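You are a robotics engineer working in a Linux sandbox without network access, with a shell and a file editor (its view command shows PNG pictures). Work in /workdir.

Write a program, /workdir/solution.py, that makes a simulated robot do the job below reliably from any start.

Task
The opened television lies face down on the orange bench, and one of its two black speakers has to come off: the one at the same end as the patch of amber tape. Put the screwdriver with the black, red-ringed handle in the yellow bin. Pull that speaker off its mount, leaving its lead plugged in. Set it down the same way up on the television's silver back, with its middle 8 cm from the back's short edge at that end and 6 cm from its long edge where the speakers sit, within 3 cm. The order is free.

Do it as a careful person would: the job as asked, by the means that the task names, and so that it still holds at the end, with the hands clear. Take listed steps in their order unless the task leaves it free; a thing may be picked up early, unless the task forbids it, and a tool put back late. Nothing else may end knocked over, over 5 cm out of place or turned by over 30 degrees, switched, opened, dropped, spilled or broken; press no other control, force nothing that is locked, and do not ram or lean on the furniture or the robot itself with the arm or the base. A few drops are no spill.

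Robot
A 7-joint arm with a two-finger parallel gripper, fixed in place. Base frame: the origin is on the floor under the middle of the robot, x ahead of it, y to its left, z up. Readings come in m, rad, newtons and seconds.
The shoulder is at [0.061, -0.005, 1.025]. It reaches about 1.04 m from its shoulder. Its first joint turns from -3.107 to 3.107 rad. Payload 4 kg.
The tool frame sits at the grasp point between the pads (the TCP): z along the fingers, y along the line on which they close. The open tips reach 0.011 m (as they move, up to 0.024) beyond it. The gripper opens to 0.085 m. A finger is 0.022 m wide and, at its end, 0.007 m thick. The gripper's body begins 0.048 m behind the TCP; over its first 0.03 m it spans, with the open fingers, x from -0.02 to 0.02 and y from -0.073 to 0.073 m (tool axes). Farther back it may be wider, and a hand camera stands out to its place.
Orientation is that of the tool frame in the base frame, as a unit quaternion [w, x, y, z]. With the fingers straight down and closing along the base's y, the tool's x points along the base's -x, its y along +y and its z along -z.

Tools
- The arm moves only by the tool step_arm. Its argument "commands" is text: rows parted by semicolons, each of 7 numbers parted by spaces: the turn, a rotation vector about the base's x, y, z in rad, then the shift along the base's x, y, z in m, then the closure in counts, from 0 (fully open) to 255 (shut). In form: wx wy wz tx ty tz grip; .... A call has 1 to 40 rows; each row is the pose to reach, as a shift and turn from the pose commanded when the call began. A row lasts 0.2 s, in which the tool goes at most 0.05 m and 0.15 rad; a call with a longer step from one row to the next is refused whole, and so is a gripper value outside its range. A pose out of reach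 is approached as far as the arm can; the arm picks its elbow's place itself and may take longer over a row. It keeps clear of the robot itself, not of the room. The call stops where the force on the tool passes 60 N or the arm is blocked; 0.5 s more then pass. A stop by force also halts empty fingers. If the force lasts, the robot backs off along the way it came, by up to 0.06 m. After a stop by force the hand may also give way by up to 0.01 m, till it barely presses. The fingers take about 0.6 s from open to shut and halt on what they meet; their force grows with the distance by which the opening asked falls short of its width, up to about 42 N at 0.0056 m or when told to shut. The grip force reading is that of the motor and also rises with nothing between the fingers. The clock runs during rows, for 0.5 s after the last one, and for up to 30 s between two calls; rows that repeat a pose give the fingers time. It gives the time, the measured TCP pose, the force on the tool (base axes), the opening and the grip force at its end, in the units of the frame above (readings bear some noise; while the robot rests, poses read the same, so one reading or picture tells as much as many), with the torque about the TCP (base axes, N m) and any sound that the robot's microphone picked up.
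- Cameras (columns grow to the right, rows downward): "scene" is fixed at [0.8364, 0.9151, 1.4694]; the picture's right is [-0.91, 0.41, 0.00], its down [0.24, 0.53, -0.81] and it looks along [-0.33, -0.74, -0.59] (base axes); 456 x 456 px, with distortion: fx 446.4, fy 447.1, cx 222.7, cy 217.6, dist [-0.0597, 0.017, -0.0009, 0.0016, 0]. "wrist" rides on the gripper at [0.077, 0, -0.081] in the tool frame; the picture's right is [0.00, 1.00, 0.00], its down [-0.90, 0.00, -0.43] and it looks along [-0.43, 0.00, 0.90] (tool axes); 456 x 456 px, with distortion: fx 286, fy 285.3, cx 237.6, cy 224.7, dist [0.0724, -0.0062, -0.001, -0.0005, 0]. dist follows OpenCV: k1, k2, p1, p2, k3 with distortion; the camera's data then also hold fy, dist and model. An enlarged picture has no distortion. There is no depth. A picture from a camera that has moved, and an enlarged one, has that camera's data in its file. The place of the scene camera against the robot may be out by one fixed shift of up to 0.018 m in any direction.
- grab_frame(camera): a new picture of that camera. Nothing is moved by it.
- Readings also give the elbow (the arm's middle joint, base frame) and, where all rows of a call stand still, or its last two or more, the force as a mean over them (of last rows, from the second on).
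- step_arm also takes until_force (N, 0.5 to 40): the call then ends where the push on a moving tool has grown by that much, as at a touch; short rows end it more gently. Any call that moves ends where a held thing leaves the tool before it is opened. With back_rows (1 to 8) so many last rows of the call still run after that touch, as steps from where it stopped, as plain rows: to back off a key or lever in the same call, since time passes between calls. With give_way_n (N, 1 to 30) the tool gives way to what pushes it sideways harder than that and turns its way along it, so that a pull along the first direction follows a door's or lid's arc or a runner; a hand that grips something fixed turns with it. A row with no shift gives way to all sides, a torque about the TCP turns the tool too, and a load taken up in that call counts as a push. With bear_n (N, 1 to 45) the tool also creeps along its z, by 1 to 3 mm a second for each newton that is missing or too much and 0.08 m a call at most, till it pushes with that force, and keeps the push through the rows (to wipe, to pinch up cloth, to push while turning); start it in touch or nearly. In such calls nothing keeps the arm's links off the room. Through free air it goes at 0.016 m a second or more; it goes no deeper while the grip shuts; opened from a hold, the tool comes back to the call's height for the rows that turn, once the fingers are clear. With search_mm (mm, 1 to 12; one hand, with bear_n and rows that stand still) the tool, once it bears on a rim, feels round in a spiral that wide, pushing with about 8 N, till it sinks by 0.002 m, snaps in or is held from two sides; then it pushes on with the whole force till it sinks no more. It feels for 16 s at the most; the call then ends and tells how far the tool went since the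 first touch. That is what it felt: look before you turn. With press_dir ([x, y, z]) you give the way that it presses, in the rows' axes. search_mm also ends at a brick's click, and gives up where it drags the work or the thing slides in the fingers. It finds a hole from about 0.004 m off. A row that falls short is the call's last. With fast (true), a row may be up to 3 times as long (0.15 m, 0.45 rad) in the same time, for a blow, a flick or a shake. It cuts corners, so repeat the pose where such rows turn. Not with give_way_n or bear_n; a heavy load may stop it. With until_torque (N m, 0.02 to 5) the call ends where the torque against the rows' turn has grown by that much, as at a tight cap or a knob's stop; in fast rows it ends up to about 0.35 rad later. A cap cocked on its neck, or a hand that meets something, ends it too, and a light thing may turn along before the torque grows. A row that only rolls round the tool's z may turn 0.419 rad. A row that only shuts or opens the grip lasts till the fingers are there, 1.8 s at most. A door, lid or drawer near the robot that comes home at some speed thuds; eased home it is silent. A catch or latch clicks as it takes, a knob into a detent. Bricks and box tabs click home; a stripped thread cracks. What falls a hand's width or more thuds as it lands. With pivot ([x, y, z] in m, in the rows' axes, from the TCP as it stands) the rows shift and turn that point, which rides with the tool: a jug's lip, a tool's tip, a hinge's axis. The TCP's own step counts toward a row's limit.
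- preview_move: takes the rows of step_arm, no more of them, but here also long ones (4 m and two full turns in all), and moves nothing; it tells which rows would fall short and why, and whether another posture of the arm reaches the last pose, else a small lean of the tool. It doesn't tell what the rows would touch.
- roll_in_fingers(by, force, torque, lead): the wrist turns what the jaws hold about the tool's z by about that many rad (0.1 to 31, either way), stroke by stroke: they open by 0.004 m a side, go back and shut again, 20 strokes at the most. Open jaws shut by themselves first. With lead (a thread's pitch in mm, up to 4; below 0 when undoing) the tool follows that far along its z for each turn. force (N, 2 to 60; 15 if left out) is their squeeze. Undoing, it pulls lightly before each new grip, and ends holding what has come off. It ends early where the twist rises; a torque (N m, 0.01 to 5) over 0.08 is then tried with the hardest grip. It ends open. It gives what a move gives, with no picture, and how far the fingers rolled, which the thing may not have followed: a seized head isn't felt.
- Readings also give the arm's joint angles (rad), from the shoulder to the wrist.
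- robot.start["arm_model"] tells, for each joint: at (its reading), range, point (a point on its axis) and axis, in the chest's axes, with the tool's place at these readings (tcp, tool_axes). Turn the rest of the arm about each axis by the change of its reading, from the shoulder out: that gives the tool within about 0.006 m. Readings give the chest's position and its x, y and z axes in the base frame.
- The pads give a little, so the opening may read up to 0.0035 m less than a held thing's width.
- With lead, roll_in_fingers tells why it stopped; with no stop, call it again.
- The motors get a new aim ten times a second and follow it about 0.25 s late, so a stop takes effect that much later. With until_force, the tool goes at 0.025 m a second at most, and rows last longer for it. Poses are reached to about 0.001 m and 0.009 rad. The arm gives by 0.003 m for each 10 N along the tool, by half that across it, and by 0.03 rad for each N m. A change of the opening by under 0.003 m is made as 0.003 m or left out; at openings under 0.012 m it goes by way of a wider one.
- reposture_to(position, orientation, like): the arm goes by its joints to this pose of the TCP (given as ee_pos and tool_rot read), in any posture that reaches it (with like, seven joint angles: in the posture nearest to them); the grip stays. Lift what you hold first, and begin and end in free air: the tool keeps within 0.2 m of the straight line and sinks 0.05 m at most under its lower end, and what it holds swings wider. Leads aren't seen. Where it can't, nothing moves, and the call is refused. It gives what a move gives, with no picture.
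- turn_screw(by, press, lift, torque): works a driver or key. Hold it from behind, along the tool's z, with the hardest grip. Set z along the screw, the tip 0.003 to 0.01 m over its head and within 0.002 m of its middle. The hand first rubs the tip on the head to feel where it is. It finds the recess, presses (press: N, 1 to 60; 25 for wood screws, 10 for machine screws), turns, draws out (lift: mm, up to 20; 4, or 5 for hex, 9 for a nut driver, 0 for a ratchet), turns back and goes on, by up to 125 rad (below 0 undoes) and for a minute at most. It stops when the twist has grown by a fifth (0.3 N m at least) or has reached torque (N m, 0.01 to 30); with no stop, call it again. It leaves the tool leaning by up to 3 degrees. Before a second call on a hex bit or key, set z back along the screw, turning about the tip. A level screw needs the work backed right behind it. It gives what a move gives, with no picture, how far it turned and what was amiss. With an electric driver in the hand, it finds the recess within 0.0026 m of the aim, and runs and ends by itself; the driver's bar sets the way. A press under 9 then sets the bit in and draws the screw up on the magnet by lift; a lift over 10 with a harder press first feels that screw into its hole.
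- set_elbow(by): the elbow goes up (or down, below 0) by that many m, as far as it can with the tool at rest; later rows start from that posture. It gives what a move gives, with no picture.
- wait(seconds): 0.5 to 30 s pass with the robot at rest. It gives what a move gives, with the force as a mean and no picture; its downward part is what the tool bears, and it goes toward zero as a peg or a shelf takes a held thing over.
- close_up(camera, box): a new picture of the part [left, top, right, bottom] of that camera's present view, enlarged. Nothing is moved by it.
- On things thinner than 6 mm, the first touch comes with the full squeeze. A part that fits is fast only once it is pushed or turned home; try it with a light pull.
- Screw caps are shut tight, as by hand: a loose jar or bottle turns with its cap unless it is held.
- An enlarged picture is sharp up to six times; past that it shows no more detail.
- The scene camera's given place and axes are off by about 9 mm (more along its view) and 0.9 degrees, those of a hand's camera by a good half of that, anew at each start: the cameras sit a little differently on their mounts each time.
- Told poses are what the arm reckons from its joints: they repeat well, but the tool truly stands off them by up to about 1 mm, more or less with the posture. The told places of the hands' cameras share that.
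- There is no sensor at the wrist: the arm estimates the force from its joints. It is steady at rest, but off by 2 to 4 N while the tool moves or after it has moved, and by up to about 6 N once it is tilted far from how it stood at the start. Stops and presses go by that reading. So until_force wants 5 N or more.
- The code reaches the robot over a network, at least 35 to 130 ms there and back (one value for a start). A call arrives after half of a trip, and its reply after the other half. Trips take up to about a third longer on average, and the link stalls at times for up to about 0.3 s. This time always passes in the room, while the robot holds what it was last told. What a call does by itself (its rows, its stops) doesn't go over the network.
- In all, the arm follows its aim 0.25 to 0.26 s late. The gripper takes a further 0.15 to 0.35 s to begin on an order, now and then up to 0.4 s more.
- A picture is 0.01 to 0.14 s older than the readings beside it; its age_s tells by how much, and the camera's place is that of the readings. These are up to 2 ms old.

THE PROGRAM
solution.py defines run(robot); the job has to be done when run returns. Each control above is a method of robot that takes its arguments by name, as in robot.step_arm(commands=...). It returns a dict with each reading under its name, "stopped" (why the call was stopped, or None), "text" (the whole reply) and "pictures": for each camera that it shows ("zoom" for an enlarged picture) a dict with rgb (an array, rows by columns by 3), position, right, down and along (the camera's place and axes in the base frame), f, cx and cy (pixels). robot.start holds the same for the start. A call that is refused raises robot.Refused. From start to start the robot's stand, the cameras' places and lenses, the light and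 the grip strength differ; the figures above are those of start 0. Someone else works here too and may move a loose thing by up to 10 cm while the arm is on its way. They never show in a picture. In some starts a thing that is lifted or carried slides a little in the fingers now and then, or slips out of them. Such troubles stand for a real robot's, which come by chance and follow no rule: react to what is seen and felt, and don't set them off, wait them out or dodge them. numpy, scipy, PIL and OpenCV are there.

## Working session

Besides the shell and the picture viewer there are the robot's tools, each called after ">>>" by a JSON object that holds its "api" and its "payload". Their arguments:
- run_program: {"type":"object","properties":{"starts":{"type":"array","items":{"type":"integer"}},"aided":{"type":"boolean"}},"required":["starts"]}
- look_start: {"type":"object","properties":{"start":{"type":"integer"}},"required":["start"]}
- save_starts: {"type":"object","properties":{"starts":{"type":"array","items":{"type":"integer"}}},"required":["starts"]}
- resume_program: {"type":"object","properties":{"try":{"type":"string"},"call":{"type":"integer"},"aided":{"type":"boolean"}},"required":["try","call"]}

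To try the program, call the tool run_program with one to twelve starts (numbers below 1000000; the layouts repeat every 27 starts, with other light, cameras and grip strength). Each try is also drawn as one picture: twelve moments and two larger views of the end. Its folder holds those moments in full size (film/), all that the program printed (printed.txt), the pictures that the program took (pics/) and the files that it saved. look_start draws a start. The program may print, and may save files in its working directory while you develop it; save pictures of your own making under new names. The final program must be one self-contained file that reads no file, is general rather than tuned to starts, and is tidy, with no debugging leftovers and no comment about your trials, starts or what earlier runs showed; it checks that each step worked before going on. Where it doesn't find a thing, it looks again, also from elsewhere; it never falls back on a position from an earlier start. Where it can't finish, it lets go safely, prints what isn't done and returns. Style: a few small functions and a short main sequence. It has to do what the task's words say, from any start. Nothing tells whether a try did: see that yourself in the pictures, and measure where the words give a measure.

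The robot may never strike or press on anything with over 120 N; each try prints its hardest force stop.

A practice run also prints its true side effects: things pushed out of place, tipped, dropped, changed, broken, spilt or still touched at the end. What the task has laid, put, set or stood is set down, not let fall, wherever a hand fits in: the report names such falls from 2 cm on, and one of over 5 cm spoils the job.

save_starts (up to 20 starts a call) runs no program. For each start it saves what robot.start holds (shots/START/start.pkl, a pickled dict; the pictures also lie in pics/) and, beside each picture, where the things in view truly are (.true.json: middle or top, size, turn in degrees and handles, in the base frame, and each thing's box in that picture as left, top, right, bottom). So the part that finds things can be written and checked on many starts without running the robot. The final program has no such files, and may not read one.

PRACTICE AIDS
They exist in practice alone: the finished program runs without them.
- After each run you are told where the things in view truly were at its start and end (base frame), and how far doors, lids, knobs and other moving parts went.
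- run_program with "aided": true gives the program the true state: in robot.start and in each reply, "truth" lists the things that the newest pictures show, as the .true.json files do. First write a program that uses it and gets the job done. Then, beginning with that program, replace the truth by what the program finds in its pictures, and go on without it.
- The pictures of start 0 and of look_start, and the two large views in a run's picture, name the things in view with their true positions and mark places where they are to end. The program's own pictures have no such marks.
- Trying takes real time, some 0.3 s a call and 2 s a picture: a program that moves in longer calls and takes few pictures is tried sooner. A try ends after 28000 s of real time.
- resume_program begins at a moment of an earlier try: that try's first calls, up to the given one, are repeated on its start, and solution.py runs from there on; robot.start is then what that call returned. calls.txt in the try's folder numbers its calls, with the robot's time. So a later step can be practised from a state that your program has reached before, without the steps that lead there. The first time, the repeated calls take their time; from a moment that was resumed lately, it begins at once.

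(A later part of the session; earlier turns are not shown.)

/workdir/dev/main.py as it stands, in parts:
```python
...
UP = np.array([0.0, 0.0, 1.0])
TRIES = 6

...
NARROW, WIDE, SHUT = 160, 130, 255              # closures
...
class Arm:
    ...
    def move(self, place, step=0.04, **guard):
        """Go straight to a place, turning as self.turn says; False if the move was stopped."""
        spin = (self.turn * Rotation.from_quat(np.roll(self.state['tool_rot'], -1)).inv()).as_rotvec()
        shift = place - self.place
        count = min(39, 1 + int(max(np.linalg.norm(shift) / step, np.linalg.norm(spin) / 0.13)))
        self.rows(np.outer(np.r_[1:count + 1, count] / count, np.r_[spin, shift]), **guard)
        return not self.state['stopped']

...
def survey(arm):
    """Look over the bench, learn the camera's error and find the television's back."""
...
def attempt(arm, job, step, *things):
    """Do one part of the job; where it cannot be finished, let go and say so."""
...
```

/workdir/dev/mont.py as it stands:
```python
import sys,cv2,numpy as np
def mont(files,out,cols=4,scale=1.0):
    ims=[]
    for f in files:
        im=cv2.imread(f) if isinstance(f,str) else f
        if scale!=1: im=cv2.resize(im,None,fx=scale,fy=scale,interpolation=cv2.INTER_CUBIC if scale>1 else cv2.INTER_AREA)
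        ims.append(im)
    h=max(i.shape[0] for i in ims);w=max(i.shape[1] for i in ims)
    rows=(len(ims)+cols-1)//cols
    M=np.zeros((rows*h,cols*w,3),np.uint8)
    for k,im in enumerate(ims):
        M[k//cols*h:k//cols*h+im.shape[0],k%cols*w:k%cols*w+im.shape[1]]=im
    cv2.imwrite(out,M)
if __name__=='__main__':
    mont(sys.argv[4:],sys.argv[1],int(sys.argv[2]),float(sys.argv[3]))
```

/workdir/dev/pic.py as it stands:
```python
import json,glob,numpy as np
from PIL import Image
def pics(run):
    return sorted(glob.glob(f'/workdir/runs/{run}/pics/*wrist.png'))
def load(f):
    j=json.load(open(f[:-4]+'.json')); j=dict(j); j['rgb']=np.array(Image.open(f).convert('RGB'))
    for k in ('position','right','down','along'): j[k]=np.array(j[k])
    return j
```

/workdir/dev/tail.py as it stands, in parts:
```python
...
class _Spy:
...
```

>>> {"api": "run_program", "payload": {"starts": [41,43,44,45,46,48]}}

```text
start 41: the program ran to its end; ended at 105 s after 55 calls; force stops 0; side effects: none; picture: runs/019_start41/film.png
truly, at the start (base frame, m): black cross-head screwdriver middle [0.537, 0.136, 0.807], turned -150.0 degrees; salvage bin middle [0.57, -0.23, 0.817], turned 0.0 degrees; opened television middle [0.59, 0.353, 0.801], turned -85.0 degrees; right speaker middle [0.451, 0.207, 0.813], turned -85.0 degrees; tin lid middle [0.632, -0.097, 0.784], turned -90.0 degrees
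truly, at the end (base frame, m): black cross-head screwdriver middle [0.571, -0.231, 0.79], turned -90.0 degrees; salvage bin middle [0.57, -0.23, 0.817], turned 0.0 degrees; opened television middle [0.59, 0.353, 0.801], turned -85.0 degrees; right speaker middle [0.501, 0.134, 0.813], turned -86.0 degrees; right speaker lead middle [0.491, 0.266, 0.802]; main board middle [0.561, 0.303, 0.812], turned 168.0 degrees; amber tape middle [0.694, 0.179, 0.8], its own corners [[0.678, 0.205, 0.8], [0.68, 0.152, 0.8], [0.71, 0.153, 0.8], [0.708, 0.206, 0.8]], 100% lying open; tin lid middle [0.632, -0.097, 0.784], turned -90.0 degrees; tape on the bracket middle [0.45, 0.342, 0.801], its own corners [[0.438, 0.381, 0.801], [0.445, 0.301, 0.801], [0.463, 0.303, 0.801], [0.456, 0.383, 0.801]], 100% lying open; key and sensor board middle [0.419, 0.336, 0.795], turned -85.0 degrees; ribbon strand middle [0.662, 0.317, 0.802]; tape on the ribbon middle [0.67, 0.314, 0.801], its own corners [[0.691, 0.347, 0.799], [0.638, 0.293, 0.799], [0.649, 0.281, 0.799], [0.701, 0.336, 0.8]], 100% lying open; ribbon strand middle [0.663, 0.321, 0.803]; television bezel middle [0.583, 0.352, 0.789], turned -85.0 degrees; ribbon strand middle [0.664, 0.325, 0.803]; ribbon strand middle [0.666, 0.329, 0.803]
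The screwdriver lies in the bin.
The speaker stands 17 mm from its place.

start 43: the program ran to its end; ended at 113 s after 60 calls; force stops 0; side effects: none; picture: runs/019_start43/film.png
truly, at the start (base frame, m): black cross-head screwdriver middle [0.487, 0.186, 0.807], turned -150.0 degrees; salvage bin middle [0.52, -0.18, 0.817], turned 0.0 degrees; opened television middle [0.54, 0.403, 0.801], turned -85.0 degrees; right speaker middle [0.401, 0.257, 0.813], turned -85.0 degrees; tin lid middle [0.582, -0.047, 0.784], turned -90.0 degrees
truly, at the end (base frame, m): black cross-head screwdriver middle [0.521, -0.181, 0.79], turned -90.0 degrees; salvage bin middle [0.52, -0.18, 0.817], turned 0.0 degrees; opened television middle [0.541, 0.402, 0.801], turned -84.0 degrees; right speaker middle [0.448, 0.192, 0.812], turned -86.0 degrees; right speaker lead middle [0.444, 0.325, 0.808]; main board middle [0.511, 0.353, 0.812], turned 176.0 degrees; amber tape middle [0.645, 0.229, 0.799], its own corners [[0.629, 0.255, 0.799], [0.631, 0.202, 0.799], [0.661, 0.203, 0.799], [0.659, 0.256, 0.799]], 100% lying open; spare screw middle [0.589, -0.038, 0.786], turned -15.0 degrees; tin lid middle [0.582, -0.047, 0.784], turned -90.0 degrees; spare screw middle [0.595, -0.047, 0.786], turned 25.0 degrees; tape on the bracket middle [0.401, 0.391, 0.801], its own corners [[0.388, 0.43, 0.801], [0.396, 0.35, 0.801], [0.414, 0.352, 0.801], [0.406, 0.432, 0.801]], 100% lying open; key and sensor board middle [0.369, 0.385, 0.794], turned -84.0 degrees; ribbon strand middle [0.613, 0.367, 0.802]; tape on the ribbon middle [0.621, 0.364, 0.801], its own corners [[0.641, 0.397, 0.799], [0.589, 0.343, 0.799], [0.6, 0.331, 0.799], [0.652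, 0.386, 0.799]], 100% lying open; television bezel middle [0.533, 0.402, 0.789], turned -84.0 degrees; ribbon strand middle [0.614, 0.371, 0.802]
The screwdriver lies in the bin.
The speaker stands 8 mm from its place.

start 44: the program ran to its end; ended at 137 s after 74 calls; force stops 0; side effects: none; picture: runs/019_start44/film.png
truly, at the start (base frame, m): black cross-head screwdriver middle [0.537, 0.186, 0.807], turned -150.0 degrees; salvage bin middle [0.57, -0.18, 0.817], turned 0.0 degrees; opened television middle [0.59, 0.403, 0.801], turned -85.0 degrees; right speaker middle [0.451, 0.257, 0.813], turned -85.0 degrees; tin lid middle [0.632, -0.047, 0.784], turned -90.0 degrees
truly, at the end (base frame, m): black cross-head screwdriver middle [0.57, -0.181, 0.79], turned -90.0 degrees; salvage bin middle [0.57, -0.18, 0.817], turned 0.0 degrees; opened television middle [0.591, 0.403, 0.801], turned -84.0 degrees; right speaker middle [0.499, 0.196, 0.812], turned -88.0 degrees; right speaker lead middle [0.492, 0.333, 0.811]; main board middle [0.562, 0.354, 0.812], turned 170.0 degrees; amber tape middle [0.696, 0.23, 0.8], its own corners [[0.68, 0.256, 0.8], [0.682, 0.203, 0.8], [0.712, 0.204, 0.8], [0.71, 0.257, 0.8]], 100% lying open; tin lid middle [0.632, -0.047, 0.784], turned -90.0 degrees; tape on the bracket middle [0.452, 0.392, 0.801], its own corners [[0.439, 0.431, 0.801], [0.447, 0.351, 0.801], [0.465, 0.353, 0.801], [0.457, 0.433, 0.801]], 100% lying open; key and sensor board middle [0.42, 0.386, 0.795], turned -84.0 degrees; ribbon strand middle [0.664, 0.368, 0.802]; television bezel middle [0.584, 0.403, 0.789], turned -84.0 degrees; tape on the ribbon middle [0.672, 0.365, 0.801], its own corners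 [[0.692, 0.398, 0.799], [0.64, 0.344, 0.799], [0.651, 0.332, 0.799], [0.702, 0.387, 0.799]], 100% lying open; ribbon strand middle [0.665, 0.372, 0.802]; ribbon strand middle [0.666, 0.376, 0.803]; ribbon strand middle [0.667, 0.38, 0.803]
The screwdriver lies in the bin.
The speaker stands 5 mm from its place.

start 45: the program ran to its end; ended at 103 s after 55 calls; force stops 0; side effects: none; picture: runs/019_start45/film.png
truly, at the start (base frame, m): black cross-head screwdriver middle [0.487, 0.136, 0.807], turned -150.0 degrees; salvage bin middle [0.52, -0.23, 0.817], turned 0.0 degrees; opened television middle [0.54, 0.353, 0.801], turned -85.0 degrees; right speaker middle [0.401, 0.207, 0.813], turned -85.0 degrees; right speaker lead middle [0.427, 0.332, 0.803]; tape on the bracket middle [0.4, 0.342, 0.801], its own corners [[0.388, 0.381, 0.801], [0.395, 0.301, 0.801], [0.413, 0.303, 0.801], [0.406, 0.383, 0.801]], 100% lying open; key and sensor board middle [0.369, 0.336, 0.795], turned -85.0 degrees; main board middle [0.511, 0.303, 0.812], turned 170.0 degrees; speaker lead plug middle [0.447, 0.385, 0.808], turned 170.0 degrees; left speaker lead middle [0.414, 0.412, 0.806]; key lead middle [0.438, 0.396, 0.802]; key lead plug middle [0.484, 0.388, 0.808], turned 169.0 degrees; left speaker middle [0.377, 0.454, 0.813], turned -85.0 degrees; backlight lead plug middle [0.505, 0.39, 0.808], turned 170.0 degrees; tape over the leads middle [0.495, 0.42, 0.8], its own corners [[0.46, 0.404, 0.799], [0.534, 0.42, 0.799], [0.531, 0.436, 0.799], [0.456, 0.42, 0.799]], 100% lying open; television bezel middle [0.533, 0.352, 0.789], turned -85.0 degrees
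truly, at the end (base frame, m): black cross-head screwdriver middle [0.52, -0.23, 0.79], turned -90.0 degrees; salvage bin middle [0.52, -0.23, 0.817], turned 0.0 degrees; opened television middle [0.539, 0.353, 0.801], turned -85.0 degrees; right speaker middle [0.449, 0.132, 0.813], turned -86.0 degrees; right speaker lead middle [0.44, 0.267, 0.802]; main board middle [0.51, 0.303, 0.812], turned 169.0 degrees; amber tape middle [0.643, 0.179, 0.8], its own corners [[0.627, 0.205, 0.8], [0.629, 0.152, 0.8], [0.659, 0.152, 0.8], [0.657, 0.206, 0.8]], 100% lying open; tin lid middle [0.582, -0.097, 0.784], turned -90.0 degrees; ribbon strand middle [0.611, 0.317, 0.803]; tape on the ribbon middle [0.619, 0.314, 0.801], its own corners [[0.64, 0.347, 0.799], [0.587, 0.293, 0.799], [0.598, 0.281, 0.799], [0.65, 0.335, 0.799]], 100% lying open; ribbon strand middle [0.613, 0.321, 0.802]; television bezel middle [0.532, 0.352, 0.789], turned -85.0 degrees; ribbon strand middle [0.614, 0.325, 0.803]; ribbon strand middle [0.615, 0.329, 0.802]; ribbon strand middle [0.616, 0.333, 0.802]; ribbon plug middle [0.664, 0.3, 0.803], turned -85.0 degrees
The screwdriver lies in the bin.
The speaker stands 17 mm from its place.

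start 46: the program ran to its end; ended at 167 s after 98 calls; force stops 0; side effects: none; picture: runs/019_start46/film.png
truly, at the start (base frame, m): black cross-head screwdriver middle [0.537, 0.136, 0.807], turned -150.0 degrees; salvage bin middle [0.57, -0.23, 0.817], turned 0.0 degrees; opened television middle [0.59, 0.353, 0.801], turned -85.0 degrees; right speaker middle [0.451, 0.207, 0.813], turned -85.0 degrees; key and sensor board middle [0.419, 0.336, 0.795], turned -85.0 degrees; right speaker lead middle [0.477, 0.332, 0.803]; tape on the bracket middle [0.45, 0.342, 0.801], its own corners [[0.438, 0.381, 0.801], [0.445, 0.301, 0.801], [0.463, 0.303, 0.801], [0.456, 0.383, 0.801]], 100% lying open; main board middle [0.561, 0.303, 0.812], turned 170.0 degrees
truly, at the end (base frame, m): black cross-head screwdriver middle [0.571, -0.232, 0.79], turned -90.0 degrees; salvage bin middle [0.57, -0.23, 0.817], turned 0.0 degrees; opened television middle [0.592, 0.354, 0.801], turned -84.0 degrees; right speaker middle [0.501, 0.143, 0.812], turned -87.0 degrees; right speaker lead middle [0.495, 0.279, 0.81]; main board middle [0.563, 0.304, 0.812], turned 173.0 degrees; amber tape middle [0.698, 0.181, 0.8], its own corners [[0.682, 0.207, 0.799], [0.684, 0.154, 0.799], [0.714, 0.155, 0.8], [0.712, 0.208, 0.8]], 100% lying open; tin lid middle [0.632, -0.097, 0.784], turned -90.0 degrees; tape on the bracket middle [0.453, 0.342, 0.801], its own corners [[0.44, 0.381, 0.801], [0.448, 0.301, 0.801], [0.466, 0.303, 0.801], [0.458, 0.383, 0.801]], 100% lying open; ribbon strand middle [0.665, 0.319, 0.803]; tape on the ribbon middle [0.673, 0.316, 0.801], its own corners [[0.693, 0.349, 0.799], [0.641, 0.295, 0.799], [0.653,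 0.283, 0.799], [0.704, 0.338, 0.799]], 100% lying open; television bezel middle [0.585, 0.353, 0.789], turned -84.0 degrees; ribbon strand middle [0.666, 0.323, 0.802]; ribbon strand middle [0.667, 0.327, 0.803]; ribbon strand middle [0.668, 0.331, 0.802]; ribbon strand middle [0.669, 0.335, 0.802]
The screwdriver lies in the bin.
The speaker stands 7 mm from its place.

start 48: the program ran to its end; ended at 135 s after 76 calls; force stops 0; side effects: none; picture: runs/019_start48/film.png
truly, at the start (base frame, m): black cross-head screwdriver middle [0.487, 0.186, 0.807], turned -150.0 degrees; salvage bin middle [0.52, -0.18, 0.817], turned 0.0 degrees; opened television middle [0.54, 0.403, 0.801], turned -85.0 degrees; right speaker middle [0.401, 0.257, 0.813], turned -85.0 degrees; key and sensor board middle [0.369, 0.386, 0.795], turned -85.0 degrees; tape on the bracket middle [0.4, 0.392, 0.801], its own corners [[0.388, 0.431, 0.801], [0.395, 0.351, 0.801], [0.413, 0.353, 0.801], [0.406, 0.433, 0.801]], 100% lying open; right speaker lead middle [0.427, 0.382, 0.803]; speaker lead plug middle [0.447, 0.435, 0.808], turned 170.0 degrees; main board middle [0.511, 0.353, 0.812], turned 170.0 degrees; left speaker lead middle [0.414, 0.462, 0.806]; key lead middle [0.438, 0.446, 0.802]; left speaker middle [0.377, 0.504, 0.813], turned -85.0 degrees; key lead plug middle [0.484, 0.438, 0.808], turned 169.0 degrees; backlight lead plug middle [0.505, 0.44, 0.808], turned 170.0 degrees; tape over the leads middle [0.495, 0.47, 0.8], its own corners [[0.46, 0.454, 0.799], [0.534, 0.47, 0.799], [0.531, 0.486, 0.799], [0.456, 0.47, 0.799]], 100% lying open; television bezel middle [0.533, 0.402, 0.789], turned -85.0 degrees
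truly, at the end (base frame, m): black cross-head screwdriver middle [0.52, -0.179, 0.79], turned -90.0 degrees; salvage bin middle [0.52, -0.18, 0.817], turned 0.0 degrees; opened television middle [0.54, 0.402, 0.801], turned -84.0 degrees; right speaker middle [0.449, 0.192, 0.812], turned -73.0 degrees; right speaker lead middle [0.442, 0.333, 0.811]; board screw middle [0.565, 0.302, 0.805], turned -84.0 degrees; main board middle [0.511, 0.353, 0.812], turned 171.0 degrees; amber tape middle [0.644, 0.228, 0.8], its own corners [[0.628, 0.255, 0.799], [0.629, 0.201, 0.8], [0.659, 0.202, 0.8], [0.658, 0.255, 0.8]], 100% lying open; spare screw middle [0.574, -0.037, 0.786], turned 5.0 degrees; spare screw middle [0.581, -0.048, 0.786], turned -25.0 degrees; spare screw middle [0.572, -0.055, 0.786], turned -6.0 degrees; tin lid middle [0.582, -0.047, 0.784], turned -90.0 degrees; spare screw middle [0.586, -0.058, 0.786], turned 45.0 degrees; tape on the bracket middle [0.401, 0.392, 0.801], its own corners [[0.388, 0.431, 0.801], [0.396, 0.351, 0.801], [0.414, 0.353, 0.801], [0.406, 0.432, 0.801]], 100% lying open; key and sensor board middle [0.368, 0.385, 0.794], turned -84.0 degrees; ribbon strand middle [0.612, 0.367, 0.802]
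The screwdriver lies in the bin.
The speaker stands 7 mm from its place.
```

```bash
cd /workdir; for n in 41 44 46 48; do echo "== $n"; sed -n '/DROP/,$p' runs/019_start$n/log.txt | grep -E 'DROP|find_speaker|pick|pull_off|stand_up|set_down|stopped|reach' | sed 's/\["stopped in row.*asked.*/touch/; s/array//; s/q7=[-0-9.]*//' | cut -c1-140; done; python3 - <<'E'
import cv2,sys
sys.path.insert(0,'dev')
from mont import mont
from pic import pics
fs=[pics(f'019_start{n}')[-1] for n in (41,43,44,45,46,48)]
mont([cv2.imread(f)[0:220,165:305] for f in fs],'/tmp/m.png',8,2.2)
E
```

```text
== 41
DROP 0.002
   pull_off True
42 t=84.2 p=[0.5008, 0.1413, 0.8421] F=[0.2, -1.9, 1.4] gap=0.0224  UF touch
45 t=89.4 p=[0.5021, 0.1367, 0.8421] F=[0.2, -1.7, 0.5] gap=0.0224  UF touch
48 t=95.5 p=[0.5026, 0.1321, 0.8422] F=[0.5, -1.5, 1.6] gap=0.0224  UF touch
50 t=101.1 p=[0.5022, 0.1324, 0.8417] F=[-0.7, -0.6, 0.3] gap=0.0224  UF touch
   set_down True
   find_speaker (([0.5008, 0.1321, 0.821 ]), -86.5, '')
== 44
DROP 0.004
   pull_off False
   find_speaker (([0.4689, 0.2557, 0.823 ]), -94.5, 'TIPPED')
   find_speaker (([0.4694, 0.2571, 0.823 ]), 85.0, 'TIPPED')
50 t=95.5 p=[0.4699, 0.2573, 0.8414] F=[-0.4, -0.5, 2.2] gap=0.0413  UF touch
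   pick False
   stand_up None
   find_speaker (([0.4733, 0.2545, 0.823 ]), -88.0, '')
62 t=114.0 p=[0.4733, 0.2549, 0.8419] F=[-1.1, 0.6, 1.8] gap=0.042  UF touch
   pick True
   pull_off True
69 t=132.1 p=[0.4991, 0.1942, 0.8429] F=[-0.3, -1.0, 1.5] gap=0.0224  UF touch
   set_down True
   find_speaker (([0.4979, 0.1963, 0.823 ]), -88.5, '')
== 46
DROP 0.01
   pull_off False
   find_speaker (([0.468 , 0.2095, 0.827 ]), 95.0, 'TIPPED')
63 t=110.9 p=[0.4686, 0.2094, 0.8413] F=[-0.5, 0.3, 2.1] gap=0.0416  UF touch
   pick False
   stand_up None
   find_speaker (([0.474 , 0.2091, 0.827 ]), -85.5, '')
75 t=128.8 p=[0.4742, 0.2093, 0.8415] F=[-1.2, -1.0, 2.1] gap=0.042  UF touch
   pick True
78 t=132.8 p=[0.4743, 0.2096, 0.8539] F=[-0.8, 0.2, -1.4] gap=0.0  UF ['stopped in row 6: the held thing left the tool; the commanded pose i
   pull_off False
   find_speaker (([0.4749, 0.2087, 0.827 ]), -86.5, '')
86 t=144.2 p=[0.4752, 0.2084, 0.8416] F=[-0.1, 0.1, 3.6] gap=0.042  UF touch
   pick True
   pull_off True
93 t=162.5 p=[0.5018, 0.1426, 0.8427] F=[1.3, 0.0, 1.0] gap=0.0224  UF touch
   set_down True
   find_speaker (([0.5018, 0.1424, 0.827 ]), -86.5, '')
== 48
DROP 0.004
   pull_off False
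   find_speaker (([0.418 , 0.2565, 0.827 ]), -94.0, 'TIPPED')
   find_speaker (([0.4192, 0.2572, 0.827 ]), -96.5, 'TIPPED')
50 t=91.8 p=[0.4194, 0.2572, 0.8417] F=[-0.7, 0.1, 1.6] gap=0.0416  UF touch
   pick False
   stand_up None
   find_speaker (([0.4215, 0.248 , 0.827 ]), -73.5, '')
   find_speaker (([0.4206, 0.2466, 0.827 ]), -73.5, '')
64 t=112.7 p=[0.4215, 0.2473, 0.8415] F=[-0.8, 0.9, 1.8] gap=0.0419  UF touch
   pick True
   pull_off True
71 t=130.3 p=[0.4487, 0.1928, 0.8429] F=[-2.5, 0.6, 0.1] gap=0.0224  UF touch
   set_down True
   find_speaker (([0.4482, 0.1927, 0.827 ]), -73.0, '')
```

View /tmp/m.png

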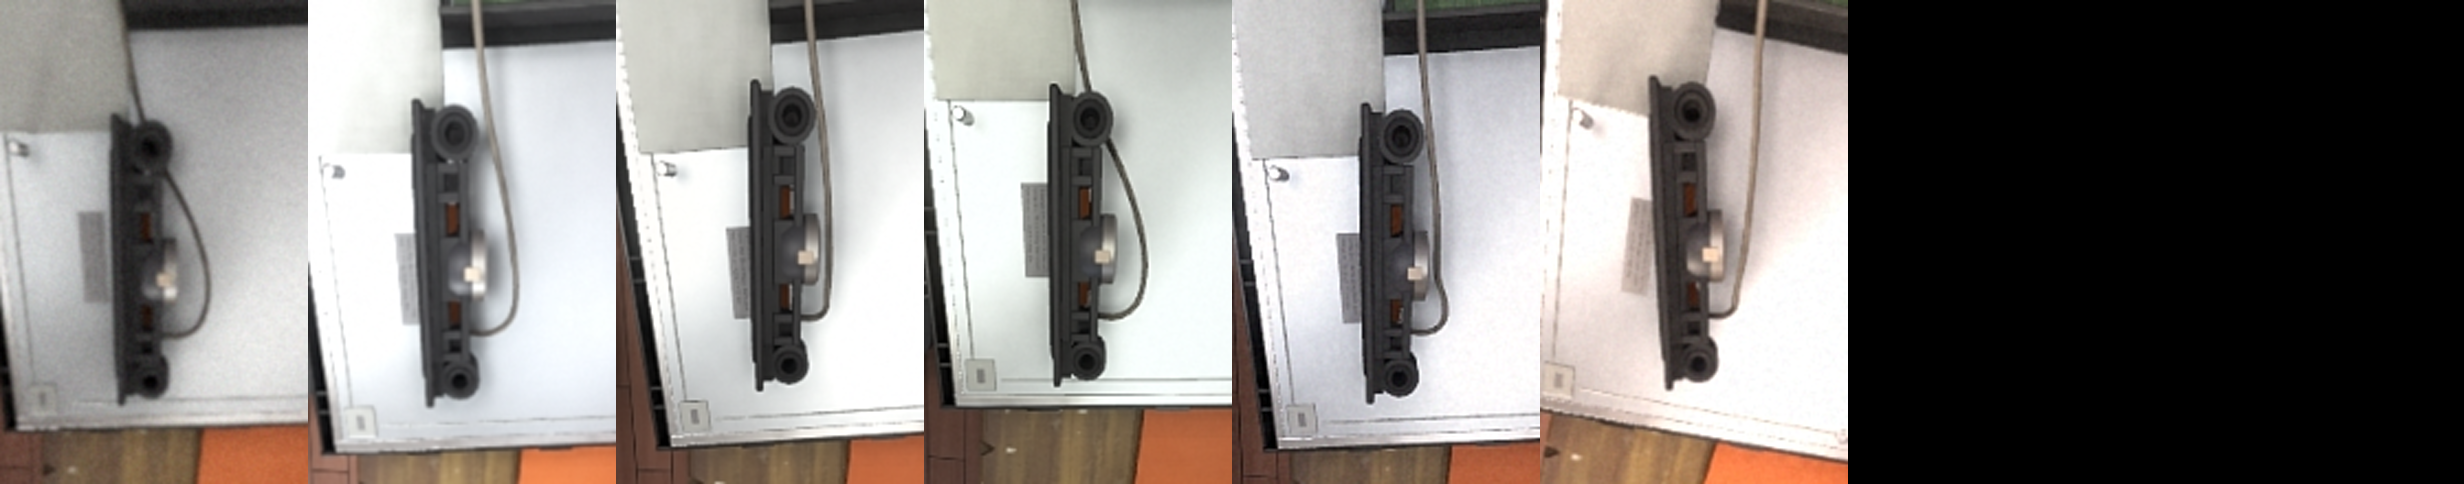

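```bash
cd /workdir; cat > dev/exp2.py <<'E'


def run(robot):
    arm = Arm(_Spy(robot))
    arm.closure = WIDE
    arm.move(arm.place + 0.1 * UP)
    attempt(arm, 'moving the speaker', move_speaker, survey(arm))
E
sed -i 's/^TRIES = 6/TRIES = 8/' dev/main.py; cat dev/main.py dev/tail.py dev/exp2.py > solution.py; tail -2 runs/018_start43/calls.txt
```

```text
65 105.3 s step_arm
66 105.4 s grab_frame
```

>>> {"api": "resume_program", "payload": {"try": "016_start43", "call": 47}}

```text
start 43: the program ran to its end; ended at 178 s after 52 calls; force stops 0; side effects: none; picture: runs/020_start43/film.png
truly, at the start (base frame, m): black cross-head screwdriver middle [0.487, 0.186, 0.807], turned -150.0 degrees; salvage bin middle [0.52, -0.18, 0.817], turned 0.0 degrees; opened television middle [0.54, 0.403, 0.801], turned -85.0 degrees; right speaker middle [0.401, 0.257, 0.813], turned -85.0 degrees; tin lid middle [0.582, -0.047, 0.784], turned -90.0 degrees
truly, at the end (base frame, m): black cross-head screwdriver middle [0.521, -0.18, 0.79], turned -90.0 degrees; salvage bin middle [0.52, -0.18, 0.817], turned 0.0 degrees; opened television middle [0.542, 0.404, 0.801], turned -84.0 degrees; right speaker middle [0.448, 0.194, 0.812], turned -87.0 degrees; right speaker lead middle [0.444, 0.332, 0.811]; main board middle [0.513, 0.354, 0.812], turned 170.0 degrees; amber tape middle [0.647, 0.231, 0.8], its own corners [[0.631, 0.257, 0.799], [0.633, 0.204, 0.799], [0.663, 0.205, 0.8], [0.661, 0.258, 0.8]], 100% lying open; spare screw middle [0.589, -0.038, 0.786], turned -15.0 degrees; tin lid middle [0.582, -0.047, 0.784], turned -90.0 degrees; spare screw middle [0.595, -0.047, 0.786], turned 25.0 degrees; tape on the bracket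 middle [0.403, 0.393, 0.801], its own corners [[0.39, 0.431, 0.801], [0.398, 0.352, 0.801], [0.416, 0.353, 0.801], [0.407, 0.433, 0.801]], 100% lying open; key and sensor board middle [0.371, 0.386, 0.795], turned -84.0 degrees; ribbon strand middle [0.615, 0.369, 0.803]; tape on the ribbon middle [0.623, 0.366, 0.801], its own corners [[0.643, 0.399, 0.799], [0.591, 0.344, 0.799], [0.602, 0.333, 0.799], [0.653, 0.388, 0.799]], 100% lying open; television bezel middle [0.535, 0.403, 0.789], turned -84.0 degrees; ribbon strand middle [0.616, 0.373, 0.802]
The speaker stands 6 mm from its place.
```

>>> {"api": "resume_program", "payload": {"try": "018_start43", "call": 66}}

```text
start 43: the program ran to its end; ended at 213 s after 59 calls; force stops 0; side effects: none; picture: runs/021_start43/film.png
truly, at the start (base frame, m): black cross-head screwdriver middle [0.487, 0.186, 0.807], turned -150.0 degrees; salvage bin middle [0.52, -0.18, 0.817], turned 0.0 degrees; opened television middle [0.54, 0.403, 0.801], turned -85.0 degrees; right speaker middle [0.401, 0.257, 0.813], turned -85.0 degrees; tin lid middle [0.582, -0.047, 0.784], turned -90.0 degrees
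truly, at the end (base frame, m): salvage bin middle [0.52, -0.18, 0.817], turned 0.0 degrees; opened television middle [0.541, 0.403, 0.801], turned -85.0 degrees; right speaker middle [0.448, 0.194, 0.812], turned -97.0 degrees; right speaker lead middle [0.443, 0.328, 0.81]; main board middle [0.511, 0.354, 0.812], turned 169.0 degrees; amber tape middle [0.645, 0.23, 0.8], its own corners [[0.629, 0.256, 0.8], [0.63, 0.203, 0.8], [0.66, 0.203, 0.8], [0.659, 0.256, 0.8]], 100% lying open; spare screw middle [0.574, -0.037, 0.786], turned 5.0 degrees; spare screw middle [0.589, -0.038, 0.786], turned -15.0 degrees; spare screw middle [0.572, -0.055, 0.786], turned -6.0 degrees; spare screw middle [0.581, -0.048, 0.786], turned -25.0 degrees; tin lid middle [0.582, -0.047, 0.784], turned -90.0 degrees; spare screw middle [0.595, -0.047, 0.786], turned 25.0 degrees; spare screw middle [0.586, -0.058, 0.786], turned 45.0 degrees; tape on the bracket middle [0.401, 0.393, 0.801], its own corners [[0.388, 0.432, 0.801], [0.396, 0.352, 0.801], [0.414, 0.354, 0.801], [0.406, 0.433, 0.801]], 100% lying open; key and sensor board middle [0.369, 0.386, 0.795], turned -85.0 degrees; ribbon strand middle [0.613, 0.368, 0.802]
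The speaker stands 7 mm from its place.
```

```bash
cd /workdir; for r in 020 021; do echo "== $r"; sed -n '/TIPPED/,$p' runs/${r}_start43/log.txt | sed 's/\["stopped in row.*asked.*/touch/; s/array//; s/q7=[-0-9.]*//; s/\[.mean.*//' | grep -v -E 'look$|find_back' | tail -48 | cut -c1-120; done
```

```text
== 020
   find_speaker (([0.4225, 0.2547, 0.827 ]), -96.0, 'TIPPED')
14 t=109.1 p=[0.4175, 0.2003, 0.9672] F=[-1.0, -2.6, 1.0] gap=0.0415   
   find_speaker (([0.4231, 0.2558, 0.827 ]), -95.5, 'TIPPED')
   find_screwdriver None
17 t=113.8 p=[0.4696, -0.1503, 1.1996] F=[-0.3, -1.6, 1.8] gap=0.0415   
18 t=117.0 p=[0.4703, -0.1499, 1.2007] F=[-2.0, -1.4, -0.1] gap=0.0415   
20 t=119.3 p=[0.4697, 0.1004, 1.1996] F=[-0.7, -2.0, 0.3] gap=0.0415   
22 t=121.6 p=[0.4703, 0.3497, 1.1995] F=[-0.8, -1.9, 1.2] gap=0.0415   
24 t=125.2 p=[0.47, 0.2998, 1.1508] F=[0.3, -1.8, 0.9] gap=0.0415   
26 t=130.4 p=[0.4699, 0.2999, 1.1509] F=[0.3, -1.8, 0.9] gap=0.0415   
27 t=132.6 p=[0.4233, 0.256, 0.9103] F=[0.2, -1.6, 0.6] gap=0.0415   
28 t=133.6 p=[0.4228, 0.2558, 0.8963] F=[-1.7, -1.5, 0.1] gap=0.0415   
29 t=138.5 p=[0.423, 0.2557, 0.842] F=[-0.1, -1.9, 2.3] gap=0.0415  UF touch
30 t=139.5 p=[0.4236, 0.2557, 0.8437] F=[-0.9, -1.3, 0.6] gap=0.0415   
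31 t=140.9 p=[0.4208, 0.256, 0.8457] F=[-6.8, -3.7, 5.4] gap=0.0031   
32 t=143.2 p=[0.4199, 0.2556, 0.846] F=[-0.2, -1.6, 0.4] gap=0.0418   
33 t=144.7 p=[0.4231, 0.2553, 0.9082] F=[-0.6, -2.2, 0.2] gap=0.0418   
   pick False
34 t=145.9 p=[0.4232, 0.2553, 0.9084] F=[-0.4, -2.1, 0.2] gap=0.0369   
35 t=147.9 p=[0.4237, 0.2551, 0.9587] F=[-0.3, -1.1, 0.9] gap=0.0369   
   stand_up None
36 t=149.1 p=[0.4183, 0.2009, 0.9653] F=[-0.3, -1.2, -0.8] gap=0.0369   
   find_speaker (([0.421, 0.254, 0.825]), -86.5, '')
38 t=151.1 p=[0.4184, 0.2012, 0.9651] F=[-0.3, -1.4, -0.8] gap=0.0418   
39 t=152.2 p=[0.4205, 0.2543, 0.9101] F=[-0.9, -1.3, 0.5] gap=0.0418   
40 t=153.6 p=[0.4207, 0.2539, 0.8596] F=[-0.9, -0.2, 1.6] gap=0.0418   
41 t=156.0 p=[0.4215, 0.2546, 0.842] F=[-1.1, -1.5, 2.2] gap=0.0418  UF touch
42 t=156.9 p=[0.4211, 0.2536, 0.8428] F=[-0.4, -2.3, -0.1] gap=0.0418   
43 t=158.5 p=[0.4213, 0.2541, 0.8437] F=[0.5, -1.0, 0.9] gap=0.0223   
   pick True
44 t=161.1 p=[0.4217, 0.2536, 0.8598] F=[-0.3, -1.2, -1.0] gap=0.0223  UF 
45 t=163.9 p=[0.4209, 0.2541, 0.8795] F=[-1.4, -2.3, 1.1] gap=0.0223  UF 
46 t=165.1 p=[0.4367, 0.2558, 0.8792] F=[-1.6, -1.9, -0.1] gap=0.0223   
   pull_off True
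47 t=170.1 p=[0.4483, 0.1948, 0.879] F=[-0.5, -1.2, -0.5] gap=0.0223  UF 
48 t=173.7 p=[0.4485, 0.1947, 0.843] F=[-1.2, -1.6, 1.5] gap=0.0223  UF touch
   set_down True
49 t=175.1 p=[0.4485, 0.1948, 0.843] F=[-1.0, -1.8, 1.0] gap=0.0415   
50 t=176.8 p=[0.4483, 0.194, 0.9108] F=[-0.7, -1.2, 0.0] gap=0.0415   
51 t=178.0 p=[0.4517, 0.1386, 0.965] F=[-0.2, -0.9, 1.0] gap=0.0415   
   find_speaker (([0.4491, 0.195 , 0.825 ]), -87.0, '')
== 021
14 t=130.6 p=[0.4733, 0.1374, 0.9672] F=[-0.8, -1.2, -0.3] gap=0.0415   
   find_speaker (([0.4785, 0.1886, 0.827 ]), -93.0, 'TIPPED')
   find_screwdriver None
17 t=134.8 p=[0.4695, -0.1507, 1.2001] F=[-1.1, -2.3, 0.5] gap=0.0415   
18 t=138.0 p=[0.4702, -0.1495, 1.1997] F=[0.0, -2.3, -0.6] gap=0.0415   
20 t=140.4 p=[0.4704, 0.1005, 1.2001] F=[0.3, -2.0, -1.0] gap=0.0415   
22 t=142.9 p=[0.4695, 0.35, 1.1996] F=[-0.4, -2.8, 0.6] gap=0.0415   
24 t=146.4 p=[0.4706, 0.3002, 1.1505] F=[-1.0, -1.8, 1.5] gap=0.0415   
26 t=151.4 p=[0.4706, 0.3003, 1.1507] F=[-1.0, -1.8, 1.4] gap=0.0415   
27 t=153.7 p=[0.4781, 0.1879, 0.9106] F=[-0.9, -0.7, 1.4] gap=0.0415   
28 t=154.7 p=[0.4786, 0.1888, 0.8966] F=[-0.1, -1.7, -0.1] gap=0.0415   
29 t=159.9 p=[0.4782, 0.1886, 0.8355] F=[-1.5, -0.7, 1.1] gap=0.0415  UF 
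30 t=160.8 p=[0.4789, 0.1884, 0.8376] F=[-0.1, -1.7, -0.6] gap=0.0415   
31 t=162.2 p=[0.4789, 0.1885, 0.8377] F=[-0.5, -1.3, -0.7] gap=0.0248   
   pick True
32 t=164.8 p=[0.4789, 0.188, 0.8532] F=[-0.7, -2.8, 0.9] gap=0.0248  UF 
33 t=167.8 p=[0.4789, 0.1893, 0.8743] F=[-1.4, -2.1, 0.7] gap=0.0248  UF 
34 t=169.0 p=[0.4941, 0.1904, 0.8738] F=[-1.4, -3.0, 0.2] gap=0.0248   
   pull_off True
35 t=171.7 p=[0.4347, 0.1885, 0.8741] F=[0.4, -1.8, -0.3] gap=0.0248   
36 t=176.0 p=[0.4343, 0.1886, 0.8277] F=[-0.4, -2.4, 1.7] gap=0.0245  UF touch
37 t=176.9 p=[0.4348, 0.1882, 0.8292] F=[-0.6, -3.0, -0.9] gap=0.0245   
38 t=178.3 p=[0.4348, 0.1882, 0.8301] F=[0.4, -3.0, 2.9] gap=0.0372   
39 t=179.5 p=[0.427, 0.1896, 0.835] F=[0.6, -1.9, 0.4] gap=0.0372   ['out of reach, approached as far as the arm can: ro
   stand_up None
40 t=181.0 p=[0.427, 0.1898, 0.9118] F=[-1.2, -3.3, -0.4] gap=0.0372   
41 t=183.5 p=[0.4239, 0.1346, 0.9652] F=[-0.8, -2.4, 1.1] gap=0.0372   
   find_speaker (([0.445 , 0.1883, 0.825 ]), -97.0, '')
43 t=185.5 p=[0.4389, 0.1339, 0.964] F=[-0.7, -2.6, -0.3] gap=0.0372   
   find_speaker (([0.447 , 0.1877, 0.825 ]), -97.0, '')
45 t=187.8 p=[0.4388, 0.1338, 0.964] F=[-0.8, -2.5, -0.2] gap=0.0418   
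46 t=189.0 p=[0.4468, 0.1886, 0.911] F=[-0.8, -1.5, 0.8] gap=0.0425   
47 t=190.3 p=[0.4462, 0.1874, 0.8589] F=[-1.9, -1.1, 1.0] gap=0.0418   
48 t=194.0 p=[0.447, 0.1873, 0.8213] F=[-1.4, -1.8, 2.4] gap=0.0418  UF touch
49 t=195.0 p=[0.4472, 0.1875, 0.8224] F=[-0.7, -1.7, 2.3] gap=0.0425   
50 t=196.7 p=[0.447, 0.1873, 0.823] F=[0.8, -1.9, 2.2] gap=0.022   
   pick True
51 t=199.4 p=[0.448, 0.1874, 0.8388] F=[-0.9, -0.7, -0.1] gap=0.022  UF 
52 t=202.4 p=[0.4466, 0.1872, 0.859] F=[-1.0, -3.0, -0.1] gap=0.022  UF 
53 t=203.6 p=[0.4622, 0.1887, 0.8586] F=[-0.9, -0.9, 1.1] gap=0.022   
   pull_off True
54 t=205.4 p=[0.4489, 0.1949, 0.8591] F=[0.2, -2.1, 0.4] gap=0.022  UF 
55 t=209.0 p=[0.4489, 0.1945, 0.8233] F=[-1.3, -1.8, 0.6] gap=0.022  UF touch
   set_down True
56 t=210.4 p=[0.4489, 0.1945, 0.8233] F=[-0.5, -1.0, -0.7] gap=0.0418   
57 t=212.2 p=[0.4485, 0.1946, 0.9109] F=[-0.9, -1.8, -0.3] gap=0.0418   
58 t=213.3 p=[0.4419, 0.1399, 0.965] F=[-1.0, -0.4, 0.8] gap=0.0418   
   find_speaker (([0.4485, 0.195 , 0.825 ]), -97.0, '')
```

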